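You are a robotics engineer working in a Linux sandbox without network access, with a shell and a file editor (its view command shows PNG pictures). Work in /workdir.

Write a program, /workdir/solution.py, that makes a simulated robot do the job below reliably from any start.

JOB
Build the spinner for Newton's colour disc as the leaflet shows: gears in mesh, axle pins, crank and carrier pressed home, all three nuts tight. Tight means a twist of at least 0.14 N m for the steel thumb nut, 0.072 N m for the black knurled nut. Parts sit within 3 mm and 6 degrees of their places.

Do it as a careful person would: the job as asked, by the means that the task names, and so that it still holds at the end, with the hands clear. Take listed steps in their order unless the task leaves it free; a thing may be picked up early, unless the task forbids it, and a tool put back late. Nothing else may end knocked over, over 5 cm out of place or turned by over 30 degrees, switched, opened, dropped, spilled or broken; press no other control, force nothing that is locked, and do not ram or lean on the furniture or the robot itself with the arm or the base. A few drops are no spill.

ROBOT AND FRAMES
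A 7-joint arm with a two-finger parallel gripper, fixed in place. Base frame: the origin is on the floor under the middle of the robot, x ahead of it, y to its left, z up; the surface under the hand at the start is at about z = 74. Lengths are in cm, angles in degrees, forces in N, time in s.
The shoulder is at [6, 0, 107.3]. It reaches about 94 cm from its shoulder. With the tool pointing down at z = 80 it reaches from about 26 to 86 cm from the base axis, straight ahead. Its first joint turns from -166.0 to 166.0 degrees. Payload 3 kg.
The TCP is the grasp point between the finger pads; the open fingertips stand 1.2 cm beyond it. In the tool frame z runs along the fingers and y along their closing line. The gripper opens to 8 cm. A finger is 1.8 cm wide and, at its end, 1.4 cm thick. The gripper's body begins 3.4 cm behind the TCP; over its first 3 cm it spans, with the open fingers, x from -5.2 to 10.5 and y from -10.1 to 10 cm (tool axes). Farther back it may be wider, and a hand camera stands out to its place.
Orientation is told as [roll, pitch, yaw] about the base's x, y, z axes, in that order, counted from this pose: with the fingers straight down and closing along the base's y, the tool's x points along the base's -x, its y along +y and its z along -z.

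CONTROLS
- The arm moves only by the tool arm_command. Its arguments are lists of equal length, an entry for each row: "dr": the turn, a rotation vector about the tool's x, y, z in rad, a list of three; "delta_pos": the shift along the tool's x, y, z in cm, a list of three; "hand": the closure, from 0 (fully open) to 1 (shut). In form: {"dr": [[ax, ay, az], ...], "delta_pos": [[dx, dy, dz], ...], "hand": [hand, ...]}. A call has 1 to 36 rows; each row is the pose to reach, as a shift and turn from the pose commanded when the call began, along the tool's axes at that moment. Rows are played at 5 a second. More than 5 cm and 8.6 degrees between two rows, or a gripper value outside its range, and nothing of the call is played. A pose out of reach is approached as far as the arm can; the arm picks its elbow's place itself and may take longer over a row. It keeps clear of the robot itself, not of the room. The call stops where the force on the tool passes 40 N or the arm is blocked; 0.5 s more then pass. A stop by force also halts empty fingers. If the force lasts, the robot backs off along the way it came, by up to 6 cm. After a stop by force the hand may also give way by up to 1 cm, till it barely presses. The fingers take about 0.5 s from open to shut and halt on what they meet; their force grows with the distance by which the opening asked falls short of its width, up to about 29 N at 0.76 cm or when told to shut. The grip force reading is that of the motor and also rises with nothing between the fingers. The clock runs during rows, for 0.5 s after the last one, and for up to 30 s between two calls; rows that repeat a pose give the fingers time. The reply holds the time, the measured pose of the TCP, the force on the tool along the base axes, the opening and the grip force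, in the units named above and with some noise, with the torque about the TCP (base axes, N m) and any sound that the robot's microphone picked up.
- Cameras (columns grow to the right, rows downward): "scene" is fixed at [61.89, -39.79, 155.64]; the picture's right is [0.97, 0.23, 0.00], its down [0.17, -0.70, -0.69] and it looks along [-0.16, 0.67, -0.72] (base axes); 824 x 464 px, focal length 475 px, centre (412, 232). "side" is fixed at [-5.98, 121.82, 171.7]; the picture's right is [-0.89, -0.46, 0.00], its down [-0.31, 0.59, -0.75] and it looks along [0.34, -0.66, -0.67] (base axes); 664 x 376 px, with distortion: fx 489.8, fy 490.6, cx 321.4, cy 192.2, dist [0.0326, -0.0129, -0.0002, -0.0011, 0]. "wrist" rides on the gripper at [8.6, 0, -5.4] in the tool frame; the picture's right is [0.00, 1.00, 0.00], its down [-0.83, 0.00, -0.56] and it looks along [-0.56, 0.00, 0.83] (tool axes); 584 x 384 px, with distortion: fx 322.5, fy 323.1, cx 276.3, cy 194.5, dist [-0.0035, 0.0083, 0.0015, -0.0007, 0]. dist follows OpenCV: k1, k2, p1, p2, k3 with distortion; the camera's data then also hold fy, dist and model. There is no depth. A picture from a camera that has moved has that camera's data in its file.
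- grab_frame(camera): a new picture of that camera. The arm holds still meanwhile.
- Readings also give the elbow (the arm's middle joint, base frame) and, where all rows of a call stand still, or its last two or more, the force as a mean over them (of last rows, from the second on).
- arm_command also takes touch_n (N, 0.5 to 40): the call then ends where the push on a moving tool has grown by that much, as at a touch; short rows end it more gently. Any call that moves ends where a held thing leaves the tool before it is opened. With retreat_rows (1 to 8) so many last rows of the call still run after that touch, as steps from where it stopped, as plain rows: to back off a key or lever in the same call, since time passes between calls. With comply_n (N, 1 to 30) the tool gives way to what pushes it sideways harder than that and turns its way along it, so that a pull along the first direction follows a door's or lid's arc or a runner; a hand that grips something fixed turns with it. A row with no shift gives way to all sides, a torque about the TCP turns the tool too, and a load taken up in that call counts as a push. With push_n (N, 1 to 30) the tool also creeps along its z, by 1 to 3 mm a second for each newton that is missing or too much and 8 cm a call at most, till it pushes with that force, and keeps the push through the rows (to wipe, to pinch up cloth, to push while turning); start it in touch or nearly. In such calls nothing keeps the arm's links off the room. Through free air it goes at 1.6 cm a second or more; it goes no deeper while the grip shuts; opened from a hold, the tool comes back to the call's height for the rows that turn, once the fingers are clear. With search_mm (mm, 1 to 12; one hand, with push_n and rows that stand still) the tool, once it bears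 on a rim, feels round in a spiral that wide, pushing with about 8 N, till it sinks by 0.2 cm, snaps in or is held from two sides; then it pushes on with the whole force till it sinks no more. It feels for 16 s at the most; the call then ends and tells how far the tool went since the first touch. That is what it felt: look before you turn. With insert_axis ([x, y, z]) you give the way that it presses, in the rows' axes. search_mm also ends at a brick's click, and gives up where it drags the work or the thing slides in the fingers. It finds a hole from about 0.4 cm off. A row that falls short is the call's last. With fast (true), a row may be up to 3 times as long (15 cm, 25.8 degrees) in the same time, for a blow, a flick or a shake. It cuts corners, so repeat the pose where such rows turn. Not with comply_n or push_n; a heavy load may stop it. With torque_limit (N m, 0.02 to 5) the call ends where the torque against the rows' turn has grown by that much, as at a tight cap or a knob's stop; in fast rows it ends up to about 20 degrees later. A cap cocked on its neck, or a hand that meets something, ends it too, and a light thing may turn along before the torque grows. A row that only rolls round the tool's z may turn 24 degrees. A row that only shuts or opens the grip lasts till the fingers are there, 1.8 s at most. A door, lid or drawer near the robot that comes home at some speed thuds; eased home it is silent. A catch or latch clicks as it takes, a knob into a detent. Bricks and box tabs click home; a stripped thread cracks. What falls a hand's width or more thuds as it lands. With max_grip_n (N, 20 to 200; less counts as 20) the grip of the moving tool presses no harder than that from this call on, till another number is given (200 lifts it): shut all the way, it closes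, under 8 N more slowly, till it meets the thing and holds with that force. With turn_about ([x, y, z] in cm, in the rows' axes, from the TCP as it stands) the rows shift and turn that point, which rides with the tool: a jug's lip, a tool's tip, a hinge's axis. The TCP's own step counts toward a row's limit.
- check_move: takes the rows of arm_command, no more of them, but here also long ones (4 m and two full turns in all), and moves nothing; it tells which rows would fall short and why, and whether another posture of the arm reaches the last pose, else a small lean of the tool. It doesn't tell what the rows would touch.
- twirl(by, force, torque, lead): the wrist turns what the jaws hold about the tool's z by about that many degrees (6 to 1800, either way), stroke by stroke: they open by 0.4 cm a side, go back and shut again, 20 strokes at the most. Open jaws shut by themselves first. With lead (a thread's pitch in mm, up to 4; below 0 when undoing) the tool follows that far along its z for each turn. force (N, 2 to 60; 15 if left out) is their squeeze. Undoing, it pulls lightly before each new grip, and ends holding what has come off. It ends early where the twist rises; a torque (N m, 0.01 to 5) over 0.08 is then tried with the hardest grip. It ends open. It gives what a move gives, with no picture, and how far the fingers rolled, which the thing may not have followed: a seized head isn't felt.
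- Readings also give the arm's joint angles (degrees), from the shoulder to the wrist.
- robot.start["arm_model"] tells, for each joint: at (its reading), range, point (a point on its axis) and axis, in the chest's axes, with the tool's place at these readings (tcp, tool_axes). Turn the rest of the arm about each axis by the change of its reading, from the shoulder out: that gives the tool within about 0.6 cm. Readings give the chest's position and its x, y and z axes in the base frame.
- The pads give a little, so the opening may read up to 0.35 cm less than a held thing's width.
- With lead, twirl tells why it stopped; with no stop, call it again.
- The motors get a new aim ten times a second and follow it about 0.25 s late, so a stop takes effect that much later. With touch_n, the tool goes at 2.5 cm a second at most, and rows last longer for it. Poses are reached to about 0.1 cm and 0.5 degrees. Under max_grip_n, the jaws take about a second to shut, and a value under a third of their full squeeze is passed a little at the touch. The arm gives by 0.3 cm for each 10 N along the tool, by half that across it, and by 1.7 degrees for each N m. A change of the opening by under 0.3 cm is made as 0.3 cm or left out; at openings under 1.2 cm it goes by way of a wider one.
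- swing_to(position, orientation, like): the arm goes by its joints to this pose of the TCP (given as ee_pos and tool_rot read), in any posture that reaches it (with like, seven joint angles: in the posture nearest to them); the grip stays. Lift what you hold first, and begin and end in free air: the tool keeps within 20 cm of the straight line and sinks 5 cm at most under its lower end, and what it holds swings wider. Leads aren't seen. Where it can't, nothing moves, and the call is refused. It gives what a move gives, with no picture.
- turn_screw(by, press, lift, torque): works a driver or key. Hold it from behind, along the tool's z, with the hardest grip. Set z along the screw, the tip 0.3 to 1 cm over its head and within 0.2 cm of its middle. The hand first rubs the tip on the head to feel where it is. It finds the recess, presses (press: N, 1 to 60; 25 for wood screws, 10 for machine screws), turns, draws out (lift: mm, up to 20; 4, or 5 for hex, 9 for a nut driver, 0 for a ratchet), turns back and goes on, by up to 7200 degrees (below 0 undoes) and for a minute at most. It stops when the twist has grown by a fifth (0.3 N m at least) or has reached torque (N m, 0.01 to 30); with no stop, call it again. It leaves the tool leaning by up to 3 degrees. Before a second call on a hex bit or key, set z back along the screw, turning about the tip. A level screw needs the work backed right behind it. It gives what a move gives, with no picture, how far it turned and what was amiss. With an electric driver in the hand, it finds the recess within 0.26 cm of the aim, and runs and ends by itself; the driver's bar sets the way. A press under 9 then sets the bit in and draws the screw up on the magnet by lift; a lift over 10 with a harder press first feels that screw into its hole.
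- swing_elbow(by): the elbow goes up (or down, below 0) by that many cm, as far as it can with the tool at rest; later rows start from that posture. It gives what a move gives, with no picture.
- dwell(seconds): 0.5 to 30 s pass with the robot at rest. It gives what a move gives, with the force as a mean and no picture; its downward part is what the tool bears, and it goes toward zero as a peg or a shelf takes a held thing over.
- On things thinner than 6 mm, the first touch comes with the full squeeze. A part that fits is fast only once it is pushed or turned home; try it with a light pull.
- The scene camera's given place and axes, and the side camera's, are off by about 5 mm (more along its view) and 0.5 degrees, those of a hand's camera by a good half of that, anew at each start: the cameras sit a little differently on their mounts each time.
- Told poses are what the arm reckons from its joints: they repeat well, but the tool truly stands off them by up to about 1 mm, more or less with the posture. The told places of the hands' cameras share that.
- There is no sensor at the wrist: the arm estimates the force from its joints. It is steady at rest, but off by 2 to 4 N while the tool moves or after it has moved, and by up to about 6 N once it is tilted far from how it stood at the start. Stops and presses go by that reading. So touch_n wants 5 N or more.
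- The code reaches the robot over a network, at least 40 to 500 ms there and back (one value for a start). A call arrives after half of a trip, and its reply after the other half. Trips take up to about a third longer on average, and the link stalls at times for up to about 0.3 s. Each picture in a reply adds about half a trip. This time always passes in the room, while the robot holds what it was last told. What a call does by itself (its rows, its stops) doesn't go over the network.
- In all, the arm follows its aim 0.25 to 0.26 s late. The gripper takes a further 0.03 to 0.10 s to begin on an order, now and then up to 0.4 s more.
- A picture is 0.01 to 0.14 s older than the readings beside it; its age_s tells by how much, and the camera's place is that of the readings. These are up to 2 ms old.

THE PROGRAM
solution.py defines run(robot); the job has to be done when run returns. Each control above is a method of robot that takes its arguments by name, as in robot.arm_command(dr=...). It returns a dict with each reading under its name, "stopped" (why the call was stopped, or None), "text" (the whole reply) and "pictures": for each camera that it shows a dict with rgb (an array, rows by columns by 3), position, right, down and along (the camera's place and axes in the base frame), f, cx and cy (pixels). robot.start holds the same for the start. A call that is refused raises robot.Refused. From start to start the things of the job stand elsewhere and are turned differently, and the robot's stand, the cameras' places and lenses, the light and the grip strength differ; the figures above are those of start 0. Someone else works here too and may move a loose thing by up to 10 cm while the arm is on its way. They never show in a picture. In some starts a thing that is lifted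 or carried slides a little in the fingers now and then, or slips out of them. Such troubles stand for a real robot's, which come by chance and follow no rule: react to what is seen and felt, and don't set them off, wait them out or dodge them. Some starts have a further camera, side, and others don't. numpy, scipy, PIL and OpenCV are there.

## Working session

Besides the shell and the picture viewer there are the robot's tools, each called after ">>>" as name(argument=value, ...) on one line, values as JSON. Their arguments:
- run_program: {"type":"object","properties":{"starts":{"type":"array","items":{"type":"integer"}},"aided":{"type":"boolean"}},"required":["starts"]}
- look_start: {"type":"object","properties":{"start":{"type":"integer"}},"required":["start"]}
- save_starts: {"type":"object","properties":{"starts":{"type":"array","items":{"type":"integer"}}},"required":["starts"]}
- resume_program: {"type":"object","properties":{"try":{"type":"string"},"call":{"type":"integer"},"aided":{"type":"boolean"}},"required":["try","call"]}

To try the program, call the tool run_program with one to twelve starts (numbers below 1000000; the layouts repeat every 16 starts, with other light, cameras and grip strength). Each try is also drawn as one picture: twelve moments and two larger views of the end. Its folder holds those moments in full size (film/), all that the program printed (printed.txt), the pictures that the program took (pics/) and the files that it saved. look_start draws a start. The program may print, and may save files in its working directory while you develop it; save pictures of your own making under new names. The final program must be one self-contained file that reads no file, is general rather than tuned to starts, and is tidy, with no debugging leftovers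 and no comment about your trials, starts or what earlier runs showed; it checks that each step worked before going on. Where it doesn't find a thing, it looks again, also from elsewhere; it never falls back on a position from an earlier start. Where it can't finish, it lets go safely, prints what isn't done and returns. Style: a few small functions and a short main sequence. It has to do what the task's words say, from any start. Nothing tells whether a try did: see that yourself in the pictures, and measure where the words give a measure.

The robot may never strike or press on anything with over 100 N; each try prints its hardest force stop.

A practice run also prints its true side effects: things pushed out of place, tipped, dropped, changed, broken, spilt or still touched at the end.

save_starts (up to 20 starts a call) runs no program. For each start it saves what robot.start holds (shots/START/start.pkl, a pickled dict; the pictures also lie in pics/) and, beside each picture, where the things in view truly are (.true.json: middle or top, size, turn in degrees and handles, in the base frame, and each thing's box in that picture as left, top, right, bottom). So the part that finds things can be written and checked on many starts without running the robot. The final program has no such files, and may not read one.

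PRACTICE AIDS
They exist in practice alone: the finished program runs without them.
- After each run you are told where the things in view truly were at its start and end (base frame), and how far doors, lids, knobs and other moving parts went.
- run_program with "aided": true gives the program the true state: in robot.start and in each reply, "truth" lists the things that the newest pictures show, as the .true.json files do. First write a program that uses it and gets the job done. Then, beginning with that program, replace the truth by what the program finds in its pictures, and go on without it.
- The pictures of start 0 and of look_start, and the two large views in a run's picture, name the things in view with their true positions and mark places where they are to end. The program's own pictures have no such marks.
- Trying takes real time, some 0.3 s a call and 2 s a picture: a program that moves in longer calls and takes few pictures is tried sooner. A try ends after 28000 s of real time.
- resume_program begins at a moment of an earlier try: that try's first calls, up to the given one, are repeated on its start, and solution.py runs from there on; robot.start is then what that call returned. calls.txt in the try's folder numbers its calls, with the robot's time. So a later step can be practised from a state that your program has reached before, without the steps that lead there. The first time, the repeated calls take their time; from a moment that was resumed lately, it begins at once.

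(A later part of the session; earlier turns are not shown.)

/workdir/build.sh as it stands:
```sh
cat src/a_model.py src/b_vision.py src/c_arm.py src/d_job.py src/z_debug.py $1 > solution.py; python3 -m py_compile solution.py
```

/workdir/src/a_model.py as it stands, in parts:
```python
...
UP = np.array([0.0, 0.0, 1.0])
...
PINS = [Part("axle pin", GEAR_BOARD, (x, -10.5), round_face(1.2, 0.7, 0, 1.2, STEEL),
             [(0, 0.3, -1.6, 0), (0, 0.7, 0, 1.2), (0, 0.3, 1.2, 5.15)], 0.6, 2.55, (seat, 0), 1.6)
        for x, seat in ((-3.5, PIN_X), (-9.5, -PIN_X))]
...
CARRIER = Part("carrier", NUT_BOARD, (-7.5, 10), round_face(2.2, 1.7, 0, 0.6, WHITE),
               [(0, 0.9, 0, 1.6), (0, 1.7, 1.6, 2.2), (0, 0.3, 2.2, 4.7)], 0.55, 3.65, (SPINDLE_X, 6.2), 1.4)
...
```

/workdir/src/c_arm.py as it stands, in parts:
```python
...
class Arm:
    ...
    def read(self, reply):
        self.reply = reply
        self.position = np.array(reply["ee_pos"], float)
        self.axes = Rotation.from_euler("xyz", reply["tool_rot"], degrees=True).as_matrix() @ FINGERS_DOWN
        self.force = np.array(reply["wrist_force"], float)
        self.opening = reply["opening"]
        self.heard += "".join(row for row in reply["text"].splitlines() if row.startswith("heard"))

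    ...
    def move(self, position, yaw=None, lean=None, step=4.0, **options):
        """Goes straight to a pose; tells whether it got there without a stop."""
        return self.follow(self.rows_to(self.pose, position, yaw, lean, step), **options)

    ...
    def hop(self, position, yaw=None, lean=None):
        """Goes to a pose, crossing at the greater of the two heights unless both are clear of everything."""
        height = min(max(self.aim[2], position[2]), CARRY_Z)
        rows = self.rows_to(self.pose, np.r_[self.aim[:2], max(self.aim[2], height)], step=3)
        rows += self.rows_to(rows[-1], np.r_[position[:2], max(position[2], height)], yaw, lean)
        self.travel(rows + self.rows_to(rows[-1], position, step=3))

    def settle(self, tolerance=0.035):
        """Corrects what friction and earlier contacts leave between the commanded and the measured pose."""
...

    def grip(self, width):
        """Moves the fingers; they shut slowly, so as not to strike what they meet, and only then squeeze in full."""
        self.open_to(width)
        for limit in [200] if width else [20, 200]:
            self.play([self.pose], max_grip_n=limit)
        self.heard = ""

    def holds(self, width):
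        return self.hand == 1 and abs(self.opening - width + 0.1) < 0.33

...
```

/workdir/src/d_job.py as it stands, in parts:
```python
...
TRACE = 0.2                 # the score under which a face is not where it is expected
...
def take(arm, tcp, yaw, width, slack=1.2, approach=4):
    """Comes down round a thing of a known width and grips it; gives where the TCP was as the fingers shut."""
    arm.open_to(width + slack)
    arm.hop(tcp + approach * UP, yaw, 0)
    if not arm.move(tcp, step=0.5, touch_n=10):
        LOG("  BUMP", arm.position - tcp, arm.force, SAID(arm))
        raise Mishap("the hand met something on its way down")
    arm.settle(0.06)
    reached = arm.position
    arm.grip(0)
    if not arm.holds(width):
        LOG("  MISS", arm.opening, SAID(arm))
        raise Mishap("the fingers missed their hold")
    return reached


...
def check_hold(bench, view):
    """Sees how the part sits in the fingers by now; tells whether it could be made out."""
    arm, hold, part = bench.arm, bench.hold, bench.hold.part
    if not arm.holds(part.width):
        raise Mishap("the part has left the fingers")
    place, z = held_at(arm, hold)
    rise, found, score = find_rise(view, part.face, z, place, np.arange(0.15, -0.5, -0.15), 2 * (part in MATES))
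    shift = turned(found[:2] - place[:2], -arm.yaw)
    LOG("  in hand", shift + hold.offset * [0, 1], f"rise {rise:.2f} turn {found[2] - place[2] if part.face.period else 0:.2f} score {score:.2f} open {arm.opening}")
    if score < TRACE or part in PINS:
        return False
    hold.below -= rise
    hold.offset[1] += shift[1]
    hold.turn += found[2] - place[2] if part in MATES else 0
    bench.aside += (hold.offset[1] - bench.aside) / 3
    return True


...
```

>>> resume_program(try="032_start145", call=384)

```text
start 145: the program ran to its end; ended at 1722 s after 823 calls; force stops 5, the hardest at 40 N; side effects: none; picture: runs/049_start145/film.png
truly, at the start (base frame, cm): spinner base middle [56.6, 41.0, 78.6], turned -121.0 degrees; pillar middle [67.8, 24.1, 78.5], turned -123.0 degrees; flanged bush middle [77.8, 17.5, 76.9], turned -123.0 degrees; pillar middle [72.8, 20.8, 78.5], turned -123.0 degrees; flanged bush middle [82.9, 14.2, 76.9], turned -123.0 degrees; orange spacer middle [26.1, 54.4, 76.7], turned -131.0 degrees; crank spindle middle [22.8, 67.3, 79.1], turned -41.0 degrees; disc spindle middle [31.0, 50.1, 79.1], turned -41.0 degrees; blue double gear middle [35.5, 56.1, 77.9], turned -41.0 degrees; yellow double gear middle [29.8, 62.5, 77.9], turned -41.0 degrees; bridge bar middle [36.8, 70.3, 77.5], turned -41.0 degrees; colour disc middle [86.0, 25.3, 77.8], turned -123.0 degrees; axle pin middle [17.1, 62.4, 78.0], turned -131.0 degrees; steel thumb nut middle [64.2, 18.7, 76.9], turned -123.0 degrees; axle pin middle [21.6, 58.4, 78.0], turned -131.0 degrees; steel thumb nut middle [69.3, 15.4, 76.9], turned -123.0 degrees
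truly, at the end (base frame, cm): spinner base middle [56.5, 41.1, 78.6], turned -121.0 degrees; pillar middle [50.9, 31.6, 79.0], turned -106.0 degrees; flanged bush middle [53.4, 35.9, 82.0], turned -121.0 degrees; pillar middle [62.2, 50.5, 79.0], turned -106.0 degrees; crank spindle middle [59.6, 46.3, 79.7], turned -106.0 degrees; disc spindle middle [53.4, 35.9, 79.6], turned -88.0 degrees; blue double gear middle [55.5, 39.3, 78.8], turned -85.0 degrees; yellow double gear middle [57.5, 42.8, 79.8], turned -96.0 degrees; bridge bar middle [56.6, 41.1, 81.6], turned -121.0 degrees; colour disc middle [86.2, 25.4, 77.8], turned -122.0 degrees; steel thumb nut middle [50.8, 31.6, 82.6], turned -132.0 degrees; steel thumb nut middle [62.2, 50.5, 82.6], turned -135.0 degrees; red crank middle [60.6, 47.8, 85.2], turned -121.0 degrees; disc carrier middle [76.7, 35.0, 78.5], turned -124.0 degrees; black knurled nut middle [77.2, 10.4, 76.9], turned -121.0 degrees; disc board middle [77.7, 22.5, 76.0], turned -32.0 degrees
clear 0 [76.8  35.15 79.94] [-0.3, 0.2, 71.6] [2.1 0.9 0.6] [-0.15, 0.09, 0.14] 0.53 32.6 938.7
clear 100 []
bearing 0 [76.88 35.16 79.72] [-0.2, -0.2, 71.2] [1.3 0.2 6.4] [-0.21, 0.25, 0.14] 0.53 33.0 1218.8
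bearing 100 [40, 40, 40, 40, 40]
clear 0 [76.82 35.09 79.89] [0.1, 0.1, 71.7] [3.6 0.4 1. ] [-0.05, 0.37, 0.12] 0.53 33.2 1556.7
clear 60 []
```

```bash
cd /workdir; diff src_v10/c_arm.py src/c_arm.py; python3 - <<'E'
import re
p='src/c_arm.py'; s=open(p).read()
old=s[s.index("    def grip(self, width):"):s.index("    def holds(self, width):")]
v=open('src_v10/c_arm.py').read()
new=v[v.index("    def grip(self, width):"):v.index("    def holds(self, width):")]
print(new)
s=s.replace(old,new); open(p,'w').write(s)
p='src/d_job.py'; s=open(p).read()
s=s.replace("""    arm.hop(tcp + approach * UP, yaw, 0)
    if not arm.move(tcp, step=0.5, touch_n=10):""","""    arm.hop(tcp + approach * UP, yaw, 0)
    arm.settle()
    if not arm.move(tcp, step=0.5, touch_n=10):""")
open(p,'w').write(s)
E
diff src_v10/c_arm.py src/c_arm.py; diff src_v10/d_job.py src/d_job.py; diff src_v10/a_model.py src/a_model.py; sed -n 172,260p src/a_model.py
```

```text
217a218
>         """Moves the fingers; they shut slowly, so as not to strike what they meet, and only then squeeze in full."""
219c220,221
<         self.play([self.pose])
---
>         for limit in [200] if width else [20, 200]:
>             self.play([self.pose], max_grip_n=limit)
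    def grip(self, width):
        self.open_to(width)
        self.play([self.pose])
        self.heard = ""


5a6
> SWEEP = 105.0               # and within this bearing it stays clear of the robot's body
178a180,186
> def sight(bench, plate, view):
>     """The best place for a plate in an overview, and the sum of how well its colours and its outline match there."""
>     rough, score = spot_plate(view, plate, bench.patches(plate), bench.arm.shoulder + 65 * heading(bench.arm.yaw), 45)
>     place, share = find_plate(view, plate, rough, 2, 5)
>     return place, score + min(share, score)
> 
> 
187,189c195,197
<         return sum(score for _, score, _ in trio) - 3 * (apart < 15)
<     for turn in (30, 0, -30, -60, 60, 90, -90):
<         view = overview(arm, np.clip(first + turn, -150, 150))
---
>         return sum(score for _, score in trio) - 6 * (apart < 15)
>     for count, turn in enumerate((30, 0, -30, -45, -15, 15, 45, 70, -70, -95, 95), 1):
>         view = overview(arm, np.clip(first + turn, -SWEEP, SWEEP))
191c199
<             sightings[plate].append((*spot_plate(view, plate, bench.patches(plate), arm.shoulder + 65 * heading(arm.yaw), 45), view))
---
>             sightings[plate].append(sight(bench, plate, view))
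193,198c201,205
<         if turn < 0 and merit(best) > 0 and min(score for _, score, _ in best) > (0.45 if turn == -90 else 0.55):
<             break
<     else:
<         raise Trouble("the base and the two boards were not all found")
<     bench.places = {plate: find_plate(view, plate, place, 2, 5)[0] for plate, (place, _, view) in zip(PLATES, best)}
<     LOG("survey", turn, *[f"{bench.places[n]} {s:.2f}" for n, (p, s, _) in zip(PLATES, best)])
---
>         LOG("survey", turn, *[f"{p} {s:.2f}" for p, s in best])
>         if count > 2 and merit(best) > 0 and min(score for _, score in best) > (1.0 if count < 7 else 0.85):
>             bench.places = {plate: place for plate, (place, _) in zip(PLATES, best)}
>             return
>     raise Trouble("the base and the two boards were not all found")
271c278
<     """Comes down round a thing of a known width and grips it."""
---
>     """Comes down round a thing of a known width and grips it; gives where the TCP was as the fingers shut."""
273a281
>     arm.settle()
277a286
>     reached = arm.position
281a291
>     return reached
771c781
<     take(arm, tcp - bench.aside * heading(yaw + 90), yaw, part.width, approach=approach)
---
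>     tcp = take(arm, tcp - bench.aside * heading(yaw + 90), yaw, part.width, approach=approach)
773,775c783,785
<     ahead = (place[:2] - arm.position[:2]) @ heading(yaw)[:2]
<     bench.hold = Hold(part, np.array([ahead, bench.aside]), arm.position[2] - z, place[2] - yaw)
<     LOG("  grip", arm.opening, arm.force, bench.hold)
---
>     ahead = (place[:2] - tcp[:2]) @ heading(yaw)[:2]
>     bench.hold = Hold(part, np.array([ahead, bench.aside]), tcp[2] - z, place[2] - yaw)
>     LOG("  grip", arm.opening, arm.force, bench.hold, arm.reply.get("finger_force"), arm.position - tcp)
1051,1053c1061,1062
<         survey(bench)
<         calibrate(bench)
<         persist(take_stock, bench)
---
>         for step in (survey, calibrate, take_stock):
>             persist(step, bench)
238c238
<                [(0, 0.9, 0, 1.6), (0, 1.7, 1.6, 2.2), (0, 0.3, 2.2, 4.7)], 0.55, 3.55, (SPINDLE_X, 6.2), 1.4)
---
>                [(0, 0.9, 0, 1.6), (0, 1.7, 1.6, 2.2), (0, 0.3, 2.2, 4.7)], 0.55, 3.65, (SPINDLE_X, 6.2), 1.4)

@dataclass(eq=False)
class Part:
    name: str
    board: Plate
    home: tuple         # its place on the board
    face: Face
    bulk: list          # the upright cylinders (x, radius, bottom, top) that it fills
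    width: float        # where it is gripped
    grip_z: float       # the height of the TCP in the grip
    seat: tuple         # its place along the base, and how much higher it sits there than on the board
    travel: float       # the way from first touch to seat
    play: float = 0.35  # how far from its place on the board it may be

    @property
    def bottom(self):
        return self.bulk[0][2]

    @property
    def top(self):
        return max(top for x, _, _, top in self.bulk if abs(x) < 1)

    @property
    def body(self):
        """Points all over it."""
        return np.vstack(solids(self.bulk, (0, 0, 0), 0))

    def poses(self):
        """The ways in which it can rest on a floor, upright first."""
        return [Pose(self, *way) for way in [(0, [self.grip_z]), *FALLS.get(self.name, [])]]

    def leaning(self):
        """The ways in which it can rest with one end on an edge."""
        return [Pose(self, tip, FALLS[self.name][0][1]) for tip in LEANS.get(self.name, [])]


def gear(name, home, colour, seat, travel):
    return Part(name, GEAR_BOARD, home, gear_face(28, 1.6, 0.8, colour), [(0, 3, 0.8, 1.6), (0, 1.4, 1.6, 2.7)], 2.65, 2.97, seat, travel)


def spindle(name, home, face, radius, grip_z, seat):
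    bulk = [(0, 0.4, -1.7, 0), (0, 0.7, 0, face.z - 0.85), (0, radius, face.z - 0.85, face.z), (0, 0.4, face.z, 7.6)]
    return Part(name, GEAR_BOARD, home, face, bulk, 0.8, grip_z, (seat, 0), 1.7)


PINS = [Part("axle pin", GEAR_BOARD, (x, -10.5), round_face(1.2, 0.7, 0, 1.2, STEEL),
             [(0, 0.3, -1.6, 0), (0, 0.7, 0, 1.2), (0, 0.3, 1.2, 5.15)], 0.6, 2.55, (seat, 0), 1.6)
        for x, seat in ((-3.5, PIN_X), (-9.5, -PIN_X))]
DISC_SPINDLE = spindle("disc spindle", (9, -10.5), gear_face(12, 2.05, 0.85, WHITE), 1.4, 4.7, SPINDLE_X)
SPACER = Part("spacer", GEAR_BOARD, (2.5, -10.5), round_face(0.95, 0.7, 0.33, 0.95, ORANGE), [(0, 0.7, 0, 1)], 1.4, 1.4, (-PIN_X, 1.2), 3.95)
BLUE_GEAR = gear("blue gear", (8.5, -3), BLUE, (PIN_X, 0.4), 3.95)
YELLOW_GEAR = gear("yellow gear", (0, -2), YELLOW, (-PIN_X, 1.4), 2.95)
CRANK_SPINDLE = spindle("crank spindle", (-8.5, -3), gear_face(28, 3.95, 0.85, RED), 3.0, 5.4, -SPINDLE_X)
PILLARS = [Part("pillar", NUT_BOARD, (x, -4), round_face(4.6, 0.8, 0.33, 4.6, BLACK), [(0, 0.8, 0, 4.6)], 1.6, 3.7, (seat, 0), 6.6)
           for x, seat in ((-9, STUD_X), (-3, -STUD_X))]
BRIDGE = Part("bridge", GEAR_BOARD, (0, 8.5), bridge_face(1.6), [(x, 1.5, 1.0, 1.6) for x in np.linspace(-11, 11, 15)],
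              2.8, 1.6, (0, 3.6), 3.0, play=1.5)
BUSHES = [Part("bush", NUT_BOARD, (x, -4), round_face(1.35, 1.0, 0.41, 0.8, BRASS), [(0, 0.6, 0, 0.55), (0, 1, 0.55, 1.35)],
               2.0, 1.92, (seat, 4.65), 2.95) for x, seat in ((3, SPINDLE_X), (9, -SPINDLE_X))]
THUMB_NUTS = [Part("thumb nut", NUT_BOARD, (x, -10.5), round_face(1.38, 1.1, 0.32, 1.38, STEEL), [(0, 0.6, 0, 0.45), (0, 1.08, 0.45, 1.4)],
                   2.2, 1.65, (seat, 5.2), 1.4) for x, seat in ((-9, STUD_X), (-3, -STUD_X))]
CRANK = Part("crank", NUT_BOARD, (-6.4, 3.5), crank_face(2.05),
             [(0, 0.9, 0, 2.05), *((x, 0.89, 1.3, 2.05) for x in (-1.2, -2.4, -3.5)), (-3.5, 0.8, 2.05, 4.5)], 1.8, 2.0, (-SPINDLE_X, 6.2), 1.4)
CARRIER = Part("carrier", NUT_BOARD, (-7.5, 10), round_face(2.2, 1.7, 0, 0.6, WHITE),
               [(0, 0.9, 0, 1.6), (0, 1.7, 1.6, 2.2), (0, 0.3, 2.2, 4.7)], 0.55, 3.65, (SPINDLE_X, 6.2), 1.4)
DISC = Part("colour disc", NUT_BOARD, (5.5, 7), disc_face(2.18), [(0, 5, 1.0, 1.3), (0, 1.15, 1.3, 2.2)],
            2.3, 2.65, (SPINDLE_X, 7.4), 2.5)
BLACK_NUT = Part("black nut", NUT_BOARD, (6, -10.5), round_face(1.38, 1.3, 0.32, 1.38, BLACK), [(0, 0.6, 0, 0.45), (0, 1.28, 0.45, 1.4)],
                 2.6, 1.65, (SPINDLE_X, 9.6), 1.4)
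PARTS = [*PINS, DISC_SPINDLE, SPACER, BLUE_GEAR, YELLOW_GEAR, CRANK_SPINDLE, *PILLARS, BRIDGE, *BUSHES, *THUMB_NUTS,
         CRANK, CARRIER, DISC, BLACK_NUT]
MATES = {BLUE_GEAR: (DISC_SPINDLE, DISC_SPINDLE.face), YELLOW_GEAR: (BLUE_GEAR, gear_face(12, 2.7, 0, BLUE)),
         CRANK_SPINDLE: (YELLOW_GEAR, gear_face(12, 2.7, 0, YELLOW))}
# how parts come to rest after a fall: the angle by which they are tipped over, and where along the axis they are gripped then
FALLS = {"axle pin": [(96, [2.4, 4.4, 3.7])],
         "disc spindle": [(100, [3.6, 4.8, 6.1])],
         "spacer": [(90, [0.8])],
         "crank spindle": [(62, [5.6, 6.1]), (125, [0.6, 6.1])],
         "pillar": [(90, [2.3, 1.0, 3.1])],
         "bush": [(90, [1.1]), (54, [1.1]), (180, [0.9])],
         "thumb nut": [(90, [1.0]), (180, [0.9])],
         "crank": [(21, [1.9], 180), (90, [3.4], 90, -3.5), (90, [3.4], -90, -3.5), (146, [1.2])],
         "carrier": [(63, [3.55]), (119, [1.9])],
         "black nut": [(90, [1.0]), (180, [0.9])]}
LEANS = {"axle pin": [55, 75, 115, 133], "disc spindle": [62, 80, 120], "crank spindle": [42, 85, 105], "pillar": [45, 67]}
```

```bash
cd /workdir; python3 - <<'E'
p='src/d_job.py'; s=open(p).read()
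s=s.replace("if score < TRACE or part in PINS:","if score < TRACE or part in (*PINS, CARRIER):")
open(p,'w').write(s)
E
sh build.sh; (time python3 mock.py 3) 2>&1 | tail -8; tail -5 log.txt 2>/dev/null; python3 final.py
```

```text
All parts are fitted and the three nuts are tight.
robot s 981 pics 89 cpu 18

real	0m18.202s
user	0m18.183s
sys	0m0.152s
1821 lines; longest 149
```

```bash
cd /workdir; cp solution.py solution_050.py; cp -r src src_v12; head -30 solution.py
```

```text
"""Builds the spinner for Newton's colour disc, step by step as the leaflet shows.

Lengths are in cm, angles in degrees. A place is (x, y, yaw) in the robot's base frame.
Heights of parts are counted from the top of the board or base that they stand on.
"""
import copy
import functools
import itertools
from dataclasses import dataclass

import cv2
import numpy as np
from scipy import ndimage
from scipy.optimize import least_squares
from scipy.spatial import KDTree
from scipy.spatial.transform import Rotation

TABLE_Z = 74.0
BOARD_Z = TABLE_Z + 2.2
BASE_Z = TABLE_Z + 2.7
FINGERTIP = 1.25            # beyond the TCP
UP = np.array([0.0, 0.0, 1.0])


class Trouble(Exception):
    """The job can't go on."""


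class Mishap(Trouble):
    """A step went wrong and can be tried anew."""
```

>>> run_program(starts=[161,163,164,166,168,169,171,172,173,174,175,176], aided=false)

```text
start 161: the program ran to its end; ended at 1335 s after 682 calls; force stops 0; side effects: none; picture: runs/050_start161/film.png
truly, at the start (base frame, cm): spinner base middle [56.6, 41.0, 78.6], turned -121.0 degrees; pillar middle [67.8, 24.1, 78.5], turned -123.0 degrees; flanged bush middle [77.8, 17.5, 76.9], turned -123.0 degrees; pillar middle [72.8, 20.8, 78.5], turned -123.0 degrees; flanged bush middle [82.9, 14.2, 76.9], turned -123.0 degrees; orange spacer middle [26.1, 54.4, 76.7], turned -131.0 degrees; crank spindle middle [22.8, 67.3, 79.1], turned -41.0 degrees; disc spindle middle [30.9, 50.1, 79.1], turned -41.0 degrees; blue double gear middle [35.5, 56.1, 77.9], turned -41.0 degrees; yellow double gear middle [29.8, 62.5, 77.9], turned -41.0 degrees; bridge bar middle [36.7, 70.3, 77.5], turned -41.0 degrees; colour disc middle [86.0, 25.4, 77.8], turned -123.0 degrees; axle pin middle [17.1, 62.4, 78.0], turned -131.0 degrees; steel thumb nut middle [64.2, 18.7, 76.9], turned -123.0 degrees; axle pin middle [21.6, 58.4, 78.0], turned -131.0 degrees; steel thumb nut middle [69.3, 15.4, 76.9], turned -123.0 degrees
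truly, at the end (base frame, cm): spinner base middle [56.6, 41.0, 78.6], turned -121.0 degrees; pillar middle [51.0, 31.6, 79.0], turned -106.0 degrees; pillar middle [62.3, 50.5, 79.0], turned -105.0 degrees; flanged bush middle [59.8, 46.3, 82.1], turned -115.0 degrees; orange spacer middle [57.6, 42.8, 78.4], turned -155.0 degrees; crank spindle middle [59.8, 46.2, 79.7], turned -105.0 degrees; disc spindle middle [53.5, 35.9, 79.7], turned -169.0 degrees; blue double gear middle [55.6, 39.3, 78.9], turned -51.0 degrees; yellow double gear middle [57.6, 42.8, 79.9], turned -108.0 degrees; bridge bar middle [56.6, 41.1, 81.6], turned -121.0 degrees; colour disc middle [53.5, 35.9, 85.7], turned 144.0 degrees; axle pin middle [57.6, 42.8, 78.5], turned -137.0 degrees; steel thumb nut middle [50.9, 31.6, 82.6], turned -137.0 degrees; axle pin middle [55.6, 39.3, 78.5], turned -170.0 degrees; steel thumb nut middle [62.3, 50.5, 82.6], turned -135.0 degrees; red crank middle [60.6, 47.8, 85.2], turned -119.0 degrees
All parts are fitted and the three nuts are tight.

start 163: the program ran to its end; ended at 1345 s after 684 calls; force stops 0; side effects: none; picture: runs/050_start163/film.png
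truly, at the start (base frame, cm): spinner base middle [46.3, 43.3, 78.6], turned 64.0 degrees; pillar middle [55.8, 20.0, 78.5], turned -131.0 degrees; flanged bush middle [64.9, 12.1, 76.9], turned -131.0 degrees; pillar middle [60.3, 16.1, 78.5], turned -131.0 degrees; flanged bush middle [69.4, 8.2, 76.9], turned -131.0 degrees; orange spacer middle [16.4, 54.3, 76.7], turned -146.0 degrees; crank spindle middle [16.6, 67.6, 79.1], turned -56.0 degrees; disc spindle middle [20.0, 48.9, 79.1], turned -56.0 degrees; blue double gear middle [26.0, 53.5, 77.9], turned -56.0 degrees; yellow double gear middle [22.1, 61.1, 77.9], turned -56.0 degrees; bridge bar middle [30.8, 66.9, 77.5], turned -56.0 degrees; colour disc middle [74.0, 18.8, 77.8], turned -131.0 degrees; axle pin middle [9.8, 64.3, 78.0], turned -146.0 degrees; steel thumb nut middle [51.5, 15.1, 76.9], turned -131.0 degrees; axle pin middle [13.1, 59.3, 78.0], turned -146.0 degrees; steel thumb nut middle [56.1, 11.2, 76.9], turned -131.0 degrees
truly, at the end (base frame, cm): spinner base middle [46.2, 43.3, 78.6], turned 64.0 degrees; pillar middle [51.0, 53.2, 79.0], turned -108.0 degrees; flanged bush middle [48.9, 48.8, 82.0], turned -138.0 degrees; pillar middle [41.4, 33.4, 79.0], turned -123.0 degrees; flanged bush middle [43.6, 37.8, 82.0], turned -116.0 degrees; orange spacer middle [45.3, 41.5, 78.4], turned 178.0 degrees; crank spindle middle [43.6, 37.8, 79.7], turned 65.0 degrees; disc spindle middle [48.8, 48.8, 79.7], turned -131.0 degrees; blue double gear middle [47.1, 45.1, 78.9], turned -93.0 degrees; yellow double gear middle [45.3, 41.6, 79.9], turned -168.0 degrees; bridge bar middle [46.2, 43.3, 81.6], turned -116.0 degrees; colour disc middle [48.9, 48.8, 85.7], turned 171.0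 degrees; axle pin middle [45.3, 41.5, 78.5], turned 150.0 degrees; axle pin middle [47.1, 45.1, 78.5], turned -164.0 degrees; steel thumb nut middle [41.4, 33.4, 82.6], turned -130.0 degrees; red crank middle [42.8, 36.2, 85.2], turned 64.0 degrees
At 502 s: the fingers missed their hold.
All parts are fitted and the three nuts are tight.

start 164: the program ran to its end; ended at 1471 s after 676 calls; force stops 0; side effects: none; picture: runs/050_start164/film.png
truly, at the start (base frame, cm): spinner base middle [50.7, 39.7, 78.6], turned 27.0 degrees; pillar middle [64.6, 21.9, 78.5], turned -146.0 degrees; flanged bush middle [71.3, 11.9, 76.9], turned -146.0 degrees; pillar middle [67.9, 16.9, 78.5], turned -146.0 degrees; flanged bush middle [74.6, 6.9, 76.9], turned -146.0 degrees; orange spacer middle [15.1, 54.0, 76.7], turned -140.0 degrees; crank spindle middle [13.9, 67.2, 79.1], turned -50.0 degrees; disc spindle middle [19.3, 49.0, 79.1], turned -50.0 degrees; blue double gear middle [24.7, 54.1, 77.9], turned -50.0 degrees; yellow double gear middle [20.1, 61.3, 77.9], turned -50.0 degrees; bridge bar middle [28.2, 68.0, 77.5], turned -50.0 degrees; colour disc middle [81.8, 15.9, 77.8], turned -146.0 degrees; axle pin middle [7.5, 63.2, 78.0], turned -140.0 degrees; steel thumb nut middle [59.2, 18.3, 76.9], turned -146.0 degrees; axle pin middle [11.3, 58.6, 78.0], turned -140.0 degrees; steel thumb nut middle [62.5, 13.3, 76.9], turned -146.0 degrees
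truly, at the end (base frame, cm): spinner base middle [50.7, 39.6, 78.6], turned 28.0 degrees; pillar middle [60.4, 44.8, 79.0], turned -133.0 degrees; flanged bush middle [56.0, 42.4, 82.0], turned -175.0 degrees; pillar middle [41.0, 34.4, 79.0], turned -161.0 degrees; flanged bush middle [45.4, 36.7, 82.0], turned -159.0 degrees; orange spacer middle [48.9, 38.7, 78.4], turned 175.0 degrees; crank spindle middle [45.3, 36.8, 79.7], turned -124.0 degrees; disc spindle middle [56.0, 42.5, 79.6], turned -166.0 degrees; blue double gear middle [52.5, 40.6, 78.9], turned 59.0 degrees; yellow double gear middle [48.9, 38.6, 79.9], turned -162.0 degrees; bridge bar middle [50.7, 39.6, 81.6], turned -152.0 degrees; colour disc middle [56.0, 42.5, 85.7], turned 153.0 degrees; axle pin middle [48.9, 38.6, 78.5], turned 113.0 degrees; steel thumb nut middle [60.4, 44.7, 82.6], turned -167.0 degrees; axle pin middle [52.5, 40.6, 78.5], turned 177.0 degrees; steel thumb nut middle [41.0, 34.4, 82.6], turned -171.0 degrees
At 628 s: the bush is not home.
All parts are fitted and the three nuts are tight.

start 166: the program ran to its end; ended at 1608 s after 703 calls; force stops 0; side effects: none; picture: runs/050_start166/film.png
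truly, at the start (base frame, cm): spinner base middle [43.7, 50.6, 78.6], turned 128.0 degrees; pillar middle [54.1, 26.8, 78.5], turned -132.0 degrees; flanged bush middle [63.0, 18.7, 76.9], turned -132.0 degrees; pillar middle [58.6, 22.7, 78.5], turned -132.0 degrees; flanged bush middle [67.4, 14.6, 76.9], turned -132.0 degrees; orange spacer middle [8.5, 59.6, 76.7], turned -123.0 degrees; crank spindle middle [3.5, 71.9, 79.1], turned -33.0 degrees; disc spindle middle [14.0, 56.1, 79.1], turned -33.0 degrees; blue double gear middle [17.7, 62.6, 77.9], turned -33.0 degrees; yellow double gear middle [11.1, 68.1, 77.9], turned -33.0 degrees; bridge bar middle [16.9, 76.9, 77.5], turned -33.0 degrees; colour disc middle [72.3, 25.1, 77.8], turned -132.0 degrees; axle pin middle [-1.5, 66.2, 78.0], turned -123.0 degrees; steel thumb nut middle [49.8, 22.0, 76.9], turned -132.0 degrees; axle pin middle [3.5, 62.9, 78.0], turned -123.0 degrees; steel thumb nut middle [54.2, 17.9, 76.9], turned -132.0 degrees
truly, at the end (base frame, cm): spinner base middle [43.7, 50.6, 78.6], turned 128.0 degrees; pillar middle [36.9, 59.2, 79.0], turned -94.0 degrees; flanged bush middle [40.0, 55.5, 82.0], turned -30.0 degrees; pillar middle [50.5, 41.9, 79.0], turned -89.0 degrees; flanged bush middle [47.5, 45.8, 82.1], turned -52.0 degrees; orange spacer middle [45.0, 49.0, 78.4], turned -158.0 degrees; crank spindle middle [47.5, 45.8, 79.7], turned -63.0 degrees; disc spindle middle [40.0, 55.4, 79.7], turned -162.0 degrees; blue double gear middle [42.4, 52.1, 78.9], turned -136.0 degrees; yellow double gear middle [45.0, 49.1, 79.9], turned -63.0 degrees; bridge bar middle [43.7, 50.6, 81.6], turned -52.0 degrees; colour disc middle [40.0, 55.5, 85.7], turned 137.0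 degrees; axle pin middle [45.0, 49.0, 78.5], turned 156.0 degrees; steel thumb nut middle [36.9, 59.2, 82.6], turned -60.0 degrees; axle pin middle [42.4, 52.1, 78.5], turned -160.0 degrees; steel thumb nut middle [50.5, 41.9, 82.6], turned -4.0 degrees
At 326 s: the arm was stopped on its way: stopped in row 1: the held thing left the tool; the commanded pose is now the measured one.
At 917 s: the fingers missed their hold.
All parts are fitted and the three nuts are tight.

start 168: the program ran to its end; ended at 1657 s after 811 calls; force stops 0; side effects: none; picture: runs/050_start168/film.png
truly, at the start (base frame, cm): spinner base middle [60.3, 55.2, 78.6], turned -132.0 degrees; pillar middle [72.1, 27.7, 78.5], turned -119.0 degrees; flanged bush middle [82.5, 21.8, 76.9], turned -119.0 degrees; pillar middle [77.3, 24.8, 78.5], turned -119.0 degrees; flanged bush middle [87.8, 18.9, 76.9], turned -119.0 degrees; orange spacer middle [30.8, 64.4, 76.7], turned -130.0 degrees; crank spindle middle [27.3, 77.2, 79.1], turned -40.0 degrees; disc spindle middle [32.7, 57.3, 78.7], turned 89.0 degrees; blue double gear middle [40.3, 66.2, 77.9], turned -40.0 degrees; yellow double gear middle [34.4, 72.5, 77.9], turned -40.0 degrees; bridge bar middle [41.2, 80.5, 77.5], turned -40.0 degrees; colour disc middle [90.1, 30.2, 77.8], turned -119.0 degrees; axle pin middle [21.7, 72.1, 78.0], turned -130.0 degrees; steel thumb nut middle [68.9, 22.0, 76.9], turned -119.0 degrees; axle pin middle [26.3, 68.2, 78.0], turned -130.0 degrees; steel thumb nut middle [74.1, 19.1, 76.9], turned -119.0 degrees
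truly, at the end (base frame, cm): spinner base middle [52.7, 47.3, 78.6], turned -133.0 degrees; pillar middle [45.2, 39.3, 79.0], turned -89.0 degrees; flanged bush middle [48.6, 43.0, 82.1], turned -155.0 degrees; pillar middle [60.3, 55.3, 79.0], turned -117.0 degrees; flanged bush middle [56.8, 51.7, 82.0], turned -133.0 degrees; orange spacer middle [54.1, 48.7, 78.4], turned -154.0 degrees; crank spindle middle [56.9, 51.7, 79.6], turned -67.0 degrees; disc spindle middle [48.6, 42.9, 79.7], turned 13.0 degrees; blue double gear middle [51.3, 45.7, 78.9], turned -82.0 degrees; yellow double gear middle [54.0, 48.8, 79.9], turned -113.0 degrees; bridge bar middle [52.7, 47.3, 81.6], turned -133.0 degrees; colour disc middle [48.6, 43.0, 85.7], turned -175.0 degrees; axle pin middle [54.1, 48.7, 78.5], turned -147.0 degrees; steel thumb nut middle [45.2, 39.3, 82.6], turned -148.0 degrees; axle pin middle [51.3, 45.8, 78.5], turned -167.0 degrees; steel thumb nut middle [60.3, 55.3, 82.6], turned -146.0 degrees
At 587 s: the hand met something on its way down.
At 1219 s: the arm was stopped on its way: stopped in row 4: the held thing left the tool; the commanded pose is now the measured one.
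All parts are fitted and the three nuts are tight.

start 169: the program ran to its end; ended at 2123 s after 894 calls; force stops 0; side effects: none; picture: runs/050_start169/film.png
truly, at the start (base frame, cm): spinner base middle [67.8, 37.0, 78.6], turned 59.0 degrees; pillar middle [78.0, 19.2, 78.5], turned -153.0 degrees; flanged bush middle [83.4, 8.5, 76.9], turned -153.0 degrees; pillar middle [80.7, 13.9, 78.5], turned -153.0 degrees; flanged bush middle [86.2, 3.2, 76.9], turned -153.0 degrees; orange spacer middle [39.6, 46.1, 76.7], turned -110.0 degrees; crank spindle middle [31.8, 56.9, 79.1], turned -20.0 degrees; disc spindle middle [37.5, 42.2, 78.7], turned -14.0 degrees; blue double gear middle [47.8, 51.1, 77.9], turned -20.0 degrees; yellow double gear middle [40.2, 54.9, 77.9], turned -20.0 degrees; bridge bar middle [43.8, 64.8, 77.5], turned -20.0 degrees; colour disc middle [94.4, 11.3, 77.8], turned -153.0 degrees; axle pin middle [28.3, 50.2, 78.0], turned -110.0 degrees; steel thumb nut middle [72.2, 16.2, 76.9], turned -153.0 degrees; axle pin middle [34.0, 48.2, 78.0], turned -110.0 degrees; steel thumb nut middle [74.9, 10.9, 76.9], turned -153.0 degrees
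truly, at the end (base frame, cm): spinner base middle [64.5, 34.2, 78.6], turned 53.0 degrees; pillar middle [71.1, 43.1, 79.0], turned -130.0 degrees; flanged bush middle [68.1, 39.1, 82.0], turned -104.0 degrees; pillar middle [58.0, 25.4, 79.0], turned -134.0 degrees; flanged bush middle [60.9, 29.3, 82.0], turned -136.0 degrees; orange spacer middle [63.3, 32.6, 78.4], turned -144.0 degrees; crank spindle middle [61.0, 29.3, 79.6], turned 94.0 degrees; disc spindle middle [68.1, 39.1, 79.6], turned -75.0 degrees; blue double gear middle [65.8, 35.8, 78.9], turned -43.0 degrees; yellow double gear middle [63.3, 32.6, 79.9], turned -153.0 degrees; bridge bar middle [64.6, 34.2, 81.6], turned -126.0 degrees; colour disc middle [68.1, 39.0, 85.7], turned 170.0 degrees; axle pin middle [63.3, 32.6, 78.5], turned -140.0 degrees; steel thumb nut middle [71.1, 43.0, 82.6], turned -141.0 degrees; axle pin middle [65.8, 35.8, 78.5], turned 173.0 degrees; steel thumb nut middle [58.0, 25.4, 82.6], turned -163.0 degrees
At 504 s: the arm was stopped on its way: stopped in row 1: the held thing left the tool; the commanded pose is now the measured one.
At 832 s: the bush is not home.
At 1464 s: the arm was stopped on its way: stopped in row 11: the held thing left the tool; the commanded pose is now the measured one.
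At 1581 s: the part does not enter.
All parts are fitted and the three nuts are tight.

start 171: the program ran to its end; ended at 1681 s after 746 calls; force stops 0; side effects: none; picture: runs/050_start171/film.png
truly, at the start (base frame, cm): spinner base middle [62.2, 37.1, 78.6], turned -148.0 degrees; pillar middle [61.3, 12.4, 78.5], turned -132.0 degrees; flanged bush middle [70.2, 4.3, 76.9], turned -132.0 degrees; pillar middle [65.8, 8.3, 78.5], turned -132.0 degrees; flanged bush middle [74.7, 0.3, 76.9], turned -132.0 degrees; orange spacer middle [19.6, 50.9, 76.7], turned -127.0 degrees; crank spindle middle [15.3, 63.5, 79.1], turned -37.0 degrees; disc spindle middle [44.6, 51.8, 75.2], turned -168.0 degrees; blue double gear middle [28.9, 53.3, 77.9], turned -37.0 degrees; yellow double gear middle [22.7, 59.2, 77.9], turned -37.0 degrees; bridge bar middle [29.0, 67.6, 77.5], turned -37.0 degrees; colour disc middle [79.5, 10.8, 77.8], turned -132.0 degrees; axle pin middle [10.0, 58.1, 78.0], turned -127.0 degrees; steel thumb nut middle [57.0, 7.5, 76.9], turned -132.0 degrees; axle pin middle [14.8, 54.5, 78.0], turned -127.0 degrees; steel thumb nut middle [61.4, 3.5, 76.9], turned -132.0 degrees
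truly, at the end (base frame, cm): spinner base middle [62.1, 37.2, 78.6], turned -148.0 degrees; pillar middle [52.8, 31.3, 79.0], turned -102.0 degrees; flanged bush middle [57.1, 33.9, 82.0], turned -169.0 degrees; pillar middle [71.4, 43.1, 79.0], turned -132.0 degrees; flanged bush middle [67.2, 40.4, 82.0], turned -145.0 degrees; crank spindle middle [67.2, 40.4, 79.6], turned -106.0 degrees; disc spindle middle [57.0, 33.9, 79.7], turned -37.0 degrees; blue double gear middle [60.4, 36.0, 78.9], turned -94.0 degrees; yellow double gear middle [63.8, 38.3, 79.9], turned -128.0 degrees; bridge bar middle [62.1, 37.2, 81.6], turned -148.0 degrees; colour disc middle [57.2, 34.0, 85.7], turned 160.0 degrees; axle pin middle [63.8, 38.3, 78.5], turned -162.0 degrees; steel thumb nut middle [52.8, 31.3, 82.6], turned -162.0 degrees; axle pin middle [60.4, 36.0, 78.5], turned 179.0 degrees; steel thumb nut middle [71.4, 43.1, 82.6], turned -161.0 degrees; red crank middle [68.7, 41.4, 85.2], turned -146.0 degrees
All parts are fitted and the three nuts are tight.

start 172: the program ran to its end; ended at 1561 s after 811 calls; force stops 0; side effects: none; picture: runs/050_start172/film.png
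truly, at the start (base frame, cm): spinner base middle [58.9, 47.7, 78.6], turned 76.0 degrees; pillar middle [69.7, 26.8, 78.5], turned -142.0 degrees; flanged bush middle [77.0, 17.3, 76.9], turned -142.0 degrees; pillar middle [73.3, 22.1, 78.5], turned -142.0 degrees; flanged bush middle [80.7, 12.6, 76.9], turned -142.0 degrees; orange spacer middle [27.7, 61.5, 76.7], turned -149.0 degrees; crank spindle middle [28.3, 74.8, 79.1], turned -59.0 degrees; disc spindle middle [10.2, 66.0, 75.2], turned -54.0 degrees; blue double gear middle [37.2, 60.3, 77.9], turned -59.0 degrees; yellow double gear middle [33.6, 68.1, 77.9], turned -59.0 degrees; bridge bar middle [42.6, 73.5, 77.5], turned -59.0 degrees; colour disc middle [87.3, 22.0, 77.8], turned -142.0 degrees; axle pin middle [21.4, 71.8, 78.0], turned -149.0 degrees; steel thumb nut middle [64.5, 22.9, 76.9], turned -142.0 degrees; axle pin middle [24.5, 66.6, 78.0], turned -149.0 degrees; steel thumb nut middle [68.2, 18.1, 76.9], turned -142.0 degrees
truly, at the end (base frame, cm): spinner base middle [57.3, 45.3, 78.6], turned 71.0 degrees; pillar middle [60.9, 55.8, 79.0], turned -116.0 degrees; flanged bush middle [59.3, 51.1, 82.0], turned -135.0 degrees; pillar middle [53.7, 35.0, 79.0], turned -117.0 degrees; flanged bush middle [55.3, 39.6, 82.1], turned -109.0 degrees; orange spacer middle [56.6, 43.4, 78.4], turned 170.0 degrees; crank spindle middle [55.3, 39.6, 79.7], turned 72.0 degrees; disc spindle middle [59.2, 51.1, 79.6], turned 94.0 degrees; blue double gear middle [58.0, 47.2, 78.9], turned -77.0 degrees; yellow double gear middle [56.6, 43.5, 79.9], turned -165.0 degrees; bridge bar middle [57.3, 45.3, 81.6], turned -109.0 degrees; colour disc middle [59.3, 51.1, 85.7], turned 77.0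 degrees; axle pin middle [56.6, 43.4, 78.5], turned 156.0 degrees; steel thumb nut middle [60.9, 55.7, 82.6], turned -126.0 degrees; axle pin middle [58.0, 47.2, 78.5], turned -173.0 degrees; steel thumb nut middle [53.7, 34.9, 82.6], turned -128.0 degrees
All parts are fitted and the three nuts are tight.

start 173: the program ran to its end; ended at 878 s after 206 calls; force stops 0; side effects: none; picture: runs/050_start173/film.png
truly, at the start (base frame, cm): spinner base middle [69.1, 44.1, 78.6], turned -151.0 degrees; pillar middle [70.2, 21.9, 78.5], turned -134.0 degrees; flanged bush middle [78.8, 13.6, 76.9], turned -134.0 degrees; pillar middle [74.5, 17.7, 78.5], turned -134.0 degrees; flanged bush middle [83.2, 9.4, 76.9], turned -134.0 degrees; orange spacer middle [33.2, 57.6, 76.7], turned -138.0 degrees; crank spindle middle [31.5, 70.8, 79.1], turned -48.0 degrees; disc spindle middle [34.4, 49.6, 78.7], turned 167.0 degrees; blue double gear middle [42.8, 58.1, 77.9], turned -48.0 degrees; yellow double gear middle [37.9, 65.1, 77.9], turned -48.0 degrees; bridge bar middle [45.7, 72.1, 77.5], turned -48.0 degrees; colour disc middle [88.3, 19.8, 77.8], turned -134.0 degrees; axle pin middle [25.2, 66.6, 78.0], turned -138.0 degrees; steel thumb nut middle [65.7, 17.2, 76.9], turned -134.0 degrees; axle pin middle [29.2, 62.1, 78.0], turned -138.0 degrees; steel thumb nut middle [70.0, 13.0, 76.9], turned -134.0 degrees
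truly, at the end (base frame, cm): spinner base middle [60.4, 38.3, 78.6], turned -148.0 degrees; pillar middle [70.2, 21.9, 78.5], turned -134.0 degrees; flanged bush middle [78.8, 13.6, 76.9], turned -134.0 degrees; pillar middle [74.5, 17.7, 78.5], turned -134.0 degrees; flanged bush middle [83.2, 9.4, 76.9], turned -134.0 degrees; orange spacer middle [33.2, 57.6, 76.7], turned -138.0 degrees; crank spindle middle [31.5, 70.8, 79.1], turned -48.0 degrees; disc spindle middle [34.4, 49.6, 78.7], turned 167.0 degrees; blue double gear middle [42.8, 58.1, 77.9], turned -48.0 degrees; yellow double gear middle [37.9, 65.1, 77.9], turned -48.0 degrees; bridge bar middle [45.7, 72.1, 77.5], turned -48.0 degrees; colour disc middle [88.3, 19.8, 77.8], turned -134.0 degrees; axle pin middle [25.2, 66.6, 78.0], turned -138.0 degrees; steel thumb nut middle [65.7, 17.2, 76.9], turned -134.0 degrees; axle pin middle [52.9, 43.5, 75.7], turned -178.0 degrees; steel thumb nut middle [70.0, 13.0, 76.9], turned -134.0 degrees
At 167 s: the arm was stopped on its way: stopped in row 15: the held thing left the tool; the commanded pose is now the measured one.
Not done: the axle pin was not found. Still to fit: axle pin, axle pin, disc spindle, spacer, blue gear, yellow gear, crank spindle, pillar, pillar, bridge, bush, bush, thumb nut, thumb nut, crank, carrier, colour disc, black nut

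start 174: the program ran to its end; ended at 1271 s after 668 calls; force stops 0; side effects: none; picture: runs/050_start174/film.png
truly, at the start (base frame, cm): spinner base middle [56.5, 43.3, 78.6], turned -77.0 degrees; pillar middle [70.0, 22.1, 78.5], turned -129.0 degrees; flanged bush middle [79.3, 14.4, 76.9], turned -129.0 degrees; pillar middle [74.6, 18.2, 78.5], turned -129.0 degrees; flanged bush middle [83.9, 10.6, 76.9], turned -129.0 degrees; orange spacer middle [20.4, 51.4, 76.7], turned -138.0 degrees; crank spindle middle [18.6, 64.6, 79.1], turned -48.0 degrees; disc spindle middle [24.7, 46.6, 79.1], turned -48.0 degrees; blue double gear middle [29.9, 52.0, 77.9], turned -48.0 degrees; yellow double gear middle [25.0, 59.0, 77.9], turned -48.0 degrees; bridge bar middle [32.8, 66.0, 77.5], turned -48.0 degrees; colour disc middle [88.2, 21.4, 77.8], turned -129.0 degrees; axle pin middle [12.3, 60.4, 78.0], turned -138.0 degrees; steel thumb nut middle [65.9, 17.0, 76.9], turned -129.0 degrees; axle pin middle [16.3, 55.9, 78.0], turned -138.0 degrees; steel thumb nut middle [70.5, 13.2, 76.9], turned -129.0 degrees
truly, at the end (base frame, cm): spinner base middle [56.5, 43.2, 78.6], turned -77.0 degrees; pillar middle [58.9, 32.5, 79.0], turned -107.0 degrees; flanged bush middle [57.9, 37.4, 82.1], turned -84.0 degrees; pillar middle [54.1, 54.0, 79.0], turned -112.0 degrees; flanged bush middle [55.2, 49.2, 82.0], turned -77.0 degrees; orange spacer middle [56.0, 45.2, 78.4], turned 173.0 degrees; crank spindle middle [55.2, 49.2, 79.7], turned -65.0 degrees; disc spindle middle [57.8, 37.3, 79.7], turned -140.0 degrees; blue double gear middle [57.0, 41.3, 78.9], turned -27.0 degrees; yellow double gear middle [56.0,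 45.2, 79.9], turned -57.0 degrees; bridge bar middle [56.5, 43.2, 81.6], turned -77.0 degrees; colour disc middle [57.8, 37.4, 85.7], turned 167.0 degrees; axle pin middle [56.0, 45.2, 78.5], turned 144.0 degrees; steel thumb nut middle [58.9, 32.5, 82.6], turned -90.0 degrees; axle pin middle [56.9, 41.3, 78.5], turned 174.0 degrees; steel thumb nut middle [54.1, 54.0, 82.6], turned -91.0 degrees
All parts are fitted and the three nuts are tight.

start 175: the program ran to its end; ended at 1638 s after 804 calls; force stops 1, the hardest at 40 N; side effects: none; picture: runs/050_start175/film.png
truly, at the start (base frame, cm): spinner base middle [55.2, 45.5, 78.6], turned -98.0 degrees; pillar middle [63.3, 17.8, 78.5], turned -123.0 degrees; flanged bush middle [73.4, 11.2, 76.9], turned -123.0 degrees; pillar middle [68.4, 14.5, 78.5], turned -123.0 degrees; flanged bush middle [78.4, 8.0, 76.9], turned -123.0 degrees; orange spacer middle [25.1, 61.0, 76.7], turned -142.0 degrees; crank spindle middle [24.2, 74.2, 79.1], turned -52.0 degrees; disc spindle middle [21.0, 45.2, 75.0], turned -59.0 degrees; blue double gear middle [34.7, 60.9, 77.9], turned -52.0 degrees; yellow double gear middle [30.2, 68.2, 77.9], turned -52.0 degrees; bridge bar middle [38.5, 74.7, 77.5], turned -52.0 degrees; colour disc middle [81.5, 19.1, 77.8], turned -123.0 degrees; axle pin middle [17.7, 70.4, 78.0], turned -142.0 degrees; steel thumb nut middle [59.8, 12.4, 76.9], turned -123.0 degrees; axle pin middle [21.4, 65.7, 78.0], turned -142.0 degrees; steel thumb nut middle [64.8, 9.1, 76.9], turned -123.0 degrees
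truly, at the end (base frame, cm): spinner base middle [55.1, 45.5, 78.6], turned -97.0 degrees; pillar middle [53.7, 34.6, 79.0], turned -97.0 degrees; flanged bush middle [54.4, 39.6, 82.1], turned -108.0 degrees; pillar middle [56.5, 56.4, 79.0], turned -83.0 degrees; flanged bush middle [55.9, 51.6, 82.2], turned -98.0 degrees; orange spacer middle [55.3, 47.5, 78.4], turned -159.0 degrees; crank spindle middle [55.9, 51.5, 79.7], turned -84.0 degrees; disc spindle middle [54.4, 39.5, 79.7], turned 112.0 degrees; blue double gear middle [54.9, 43.4, 78.9], turned -34.0 degrees; yellow double gear middle [55.3, 47.5, 79.9], turned -107.0 degrees; bridge bar middle [55.1, 45.5, 81.6], turned -97.0 degrees; colour disc middle [54.4, 39.6, 85.7], turned 145.0 degrees; axle pin middle [55.3, 47.5, 78.5], turned 138.0 degrees; steel thumb nut middle [53.7, 34.6, 82.6], turned -108.0 degrees; axle pin middle [54.9, 43.5, 78.5], turned -146.0 degrees; steel thumb nut middle [56.5, 56.4, 82.6], turned -114.0 degrees
All parts are fitted and the three nuts are tight.

start 176: the program ran to its end; ended at 1338 s after 668 calls; force stops 0; side effects: none; picture: runs/050_start176/film.png
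truly, at the start (base frame, cm): spinner base middle [54.6, 34.7, 78.6], turned 38.0 degrees; pillar middle [66.0, 16.7, 78.5], turned -148.0 degrees; flanged bush middle [72.4, 6.6, 76.9], turned -148.0 degrees; pillar middle [69.2, 11.6, 78.5], turned -148.0 degrees; flanged bush middle [75.6, 1.5, 76.9], turned -148.0 degrees; orange spacer middle [24.5, 51.1, 76.7], turned -137.0 degrees; crank spindle middle [22.5, 64.3, 79.1], turned -47.0 degrees; disc spindle middle [26.9, 42.4, 78.7], turned -32.0 degrees; blue double gear middle [34.0, 51.9, 77.9], turned -47.0 degrees; yellow double gear middle [29.0, 58.8, 77.9], turned -47.0 degrees; bridge bar middle [36.7, 65.9, 77.5], turned -47.0 degrees; colour disc middle [83.0, 10.4, 77.8], turned -148.0 degrees; axle pin middle [16.3, 59.9, 78.0], turned -137.0 degrees; steel thumb nut middle [60.5, 13.2, 76.9], turned -148.0 degrees; axle pin middle [20.4, 55.5, 78.0], turned -137.0 degrees; steel thumb nut middle [63.7, 8.1, 76.9], turned -148.0 degrees
truly, at the end (base frame, cm): spinner base middle [54.5, 34.7, 78.6], turned 39.0 degrees; pillar middle [63.1, 41.7, 79.0], turned -119.0 degrees; flanged bush middle [59.2, 38.6, 82.1], turned -136.0 degrees; pillar middle [46.0, 27.9, 79.0], turned -149.0 degrees; flanged bush middle [49.8, 31.0, 82.1], turned -141.0 degrees; crank spindle middle [49.8, 31.0, 79.7], turned -101.0 degrees; disc spindle middle [59.3, 38.6, 79.7], turned -134.0 degrees; blue double gear middle [56.1, 36.1, 78.9], turned 98.0 degrees; yellow double gear middle [53.0, 33.4, 79.9], turned -124.0 degrees; bridge bar middle [54.5, 34.7, 81.6], turned -141.0 degrees; colour disc middle [59.2, 38.6, 85.7], turned 126.0 degrees; axle pin middle [53.0, 33.4, 78.5], turned -157.0 degrees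; steel thumb nut middle [63.1, 41.7, 82.6], turned -158.0 degrees; axle pin middle [56.1, 36.0, 78.5], turned -175.0 degrees; steel thumb nut middle [45.9, 27.8, 82.6], turned -158.0 degrees; red crank middle [48.5, 29.8, 85.2], turned 40.0 degrees
All parts are fitted and the three nuts are tight.
```

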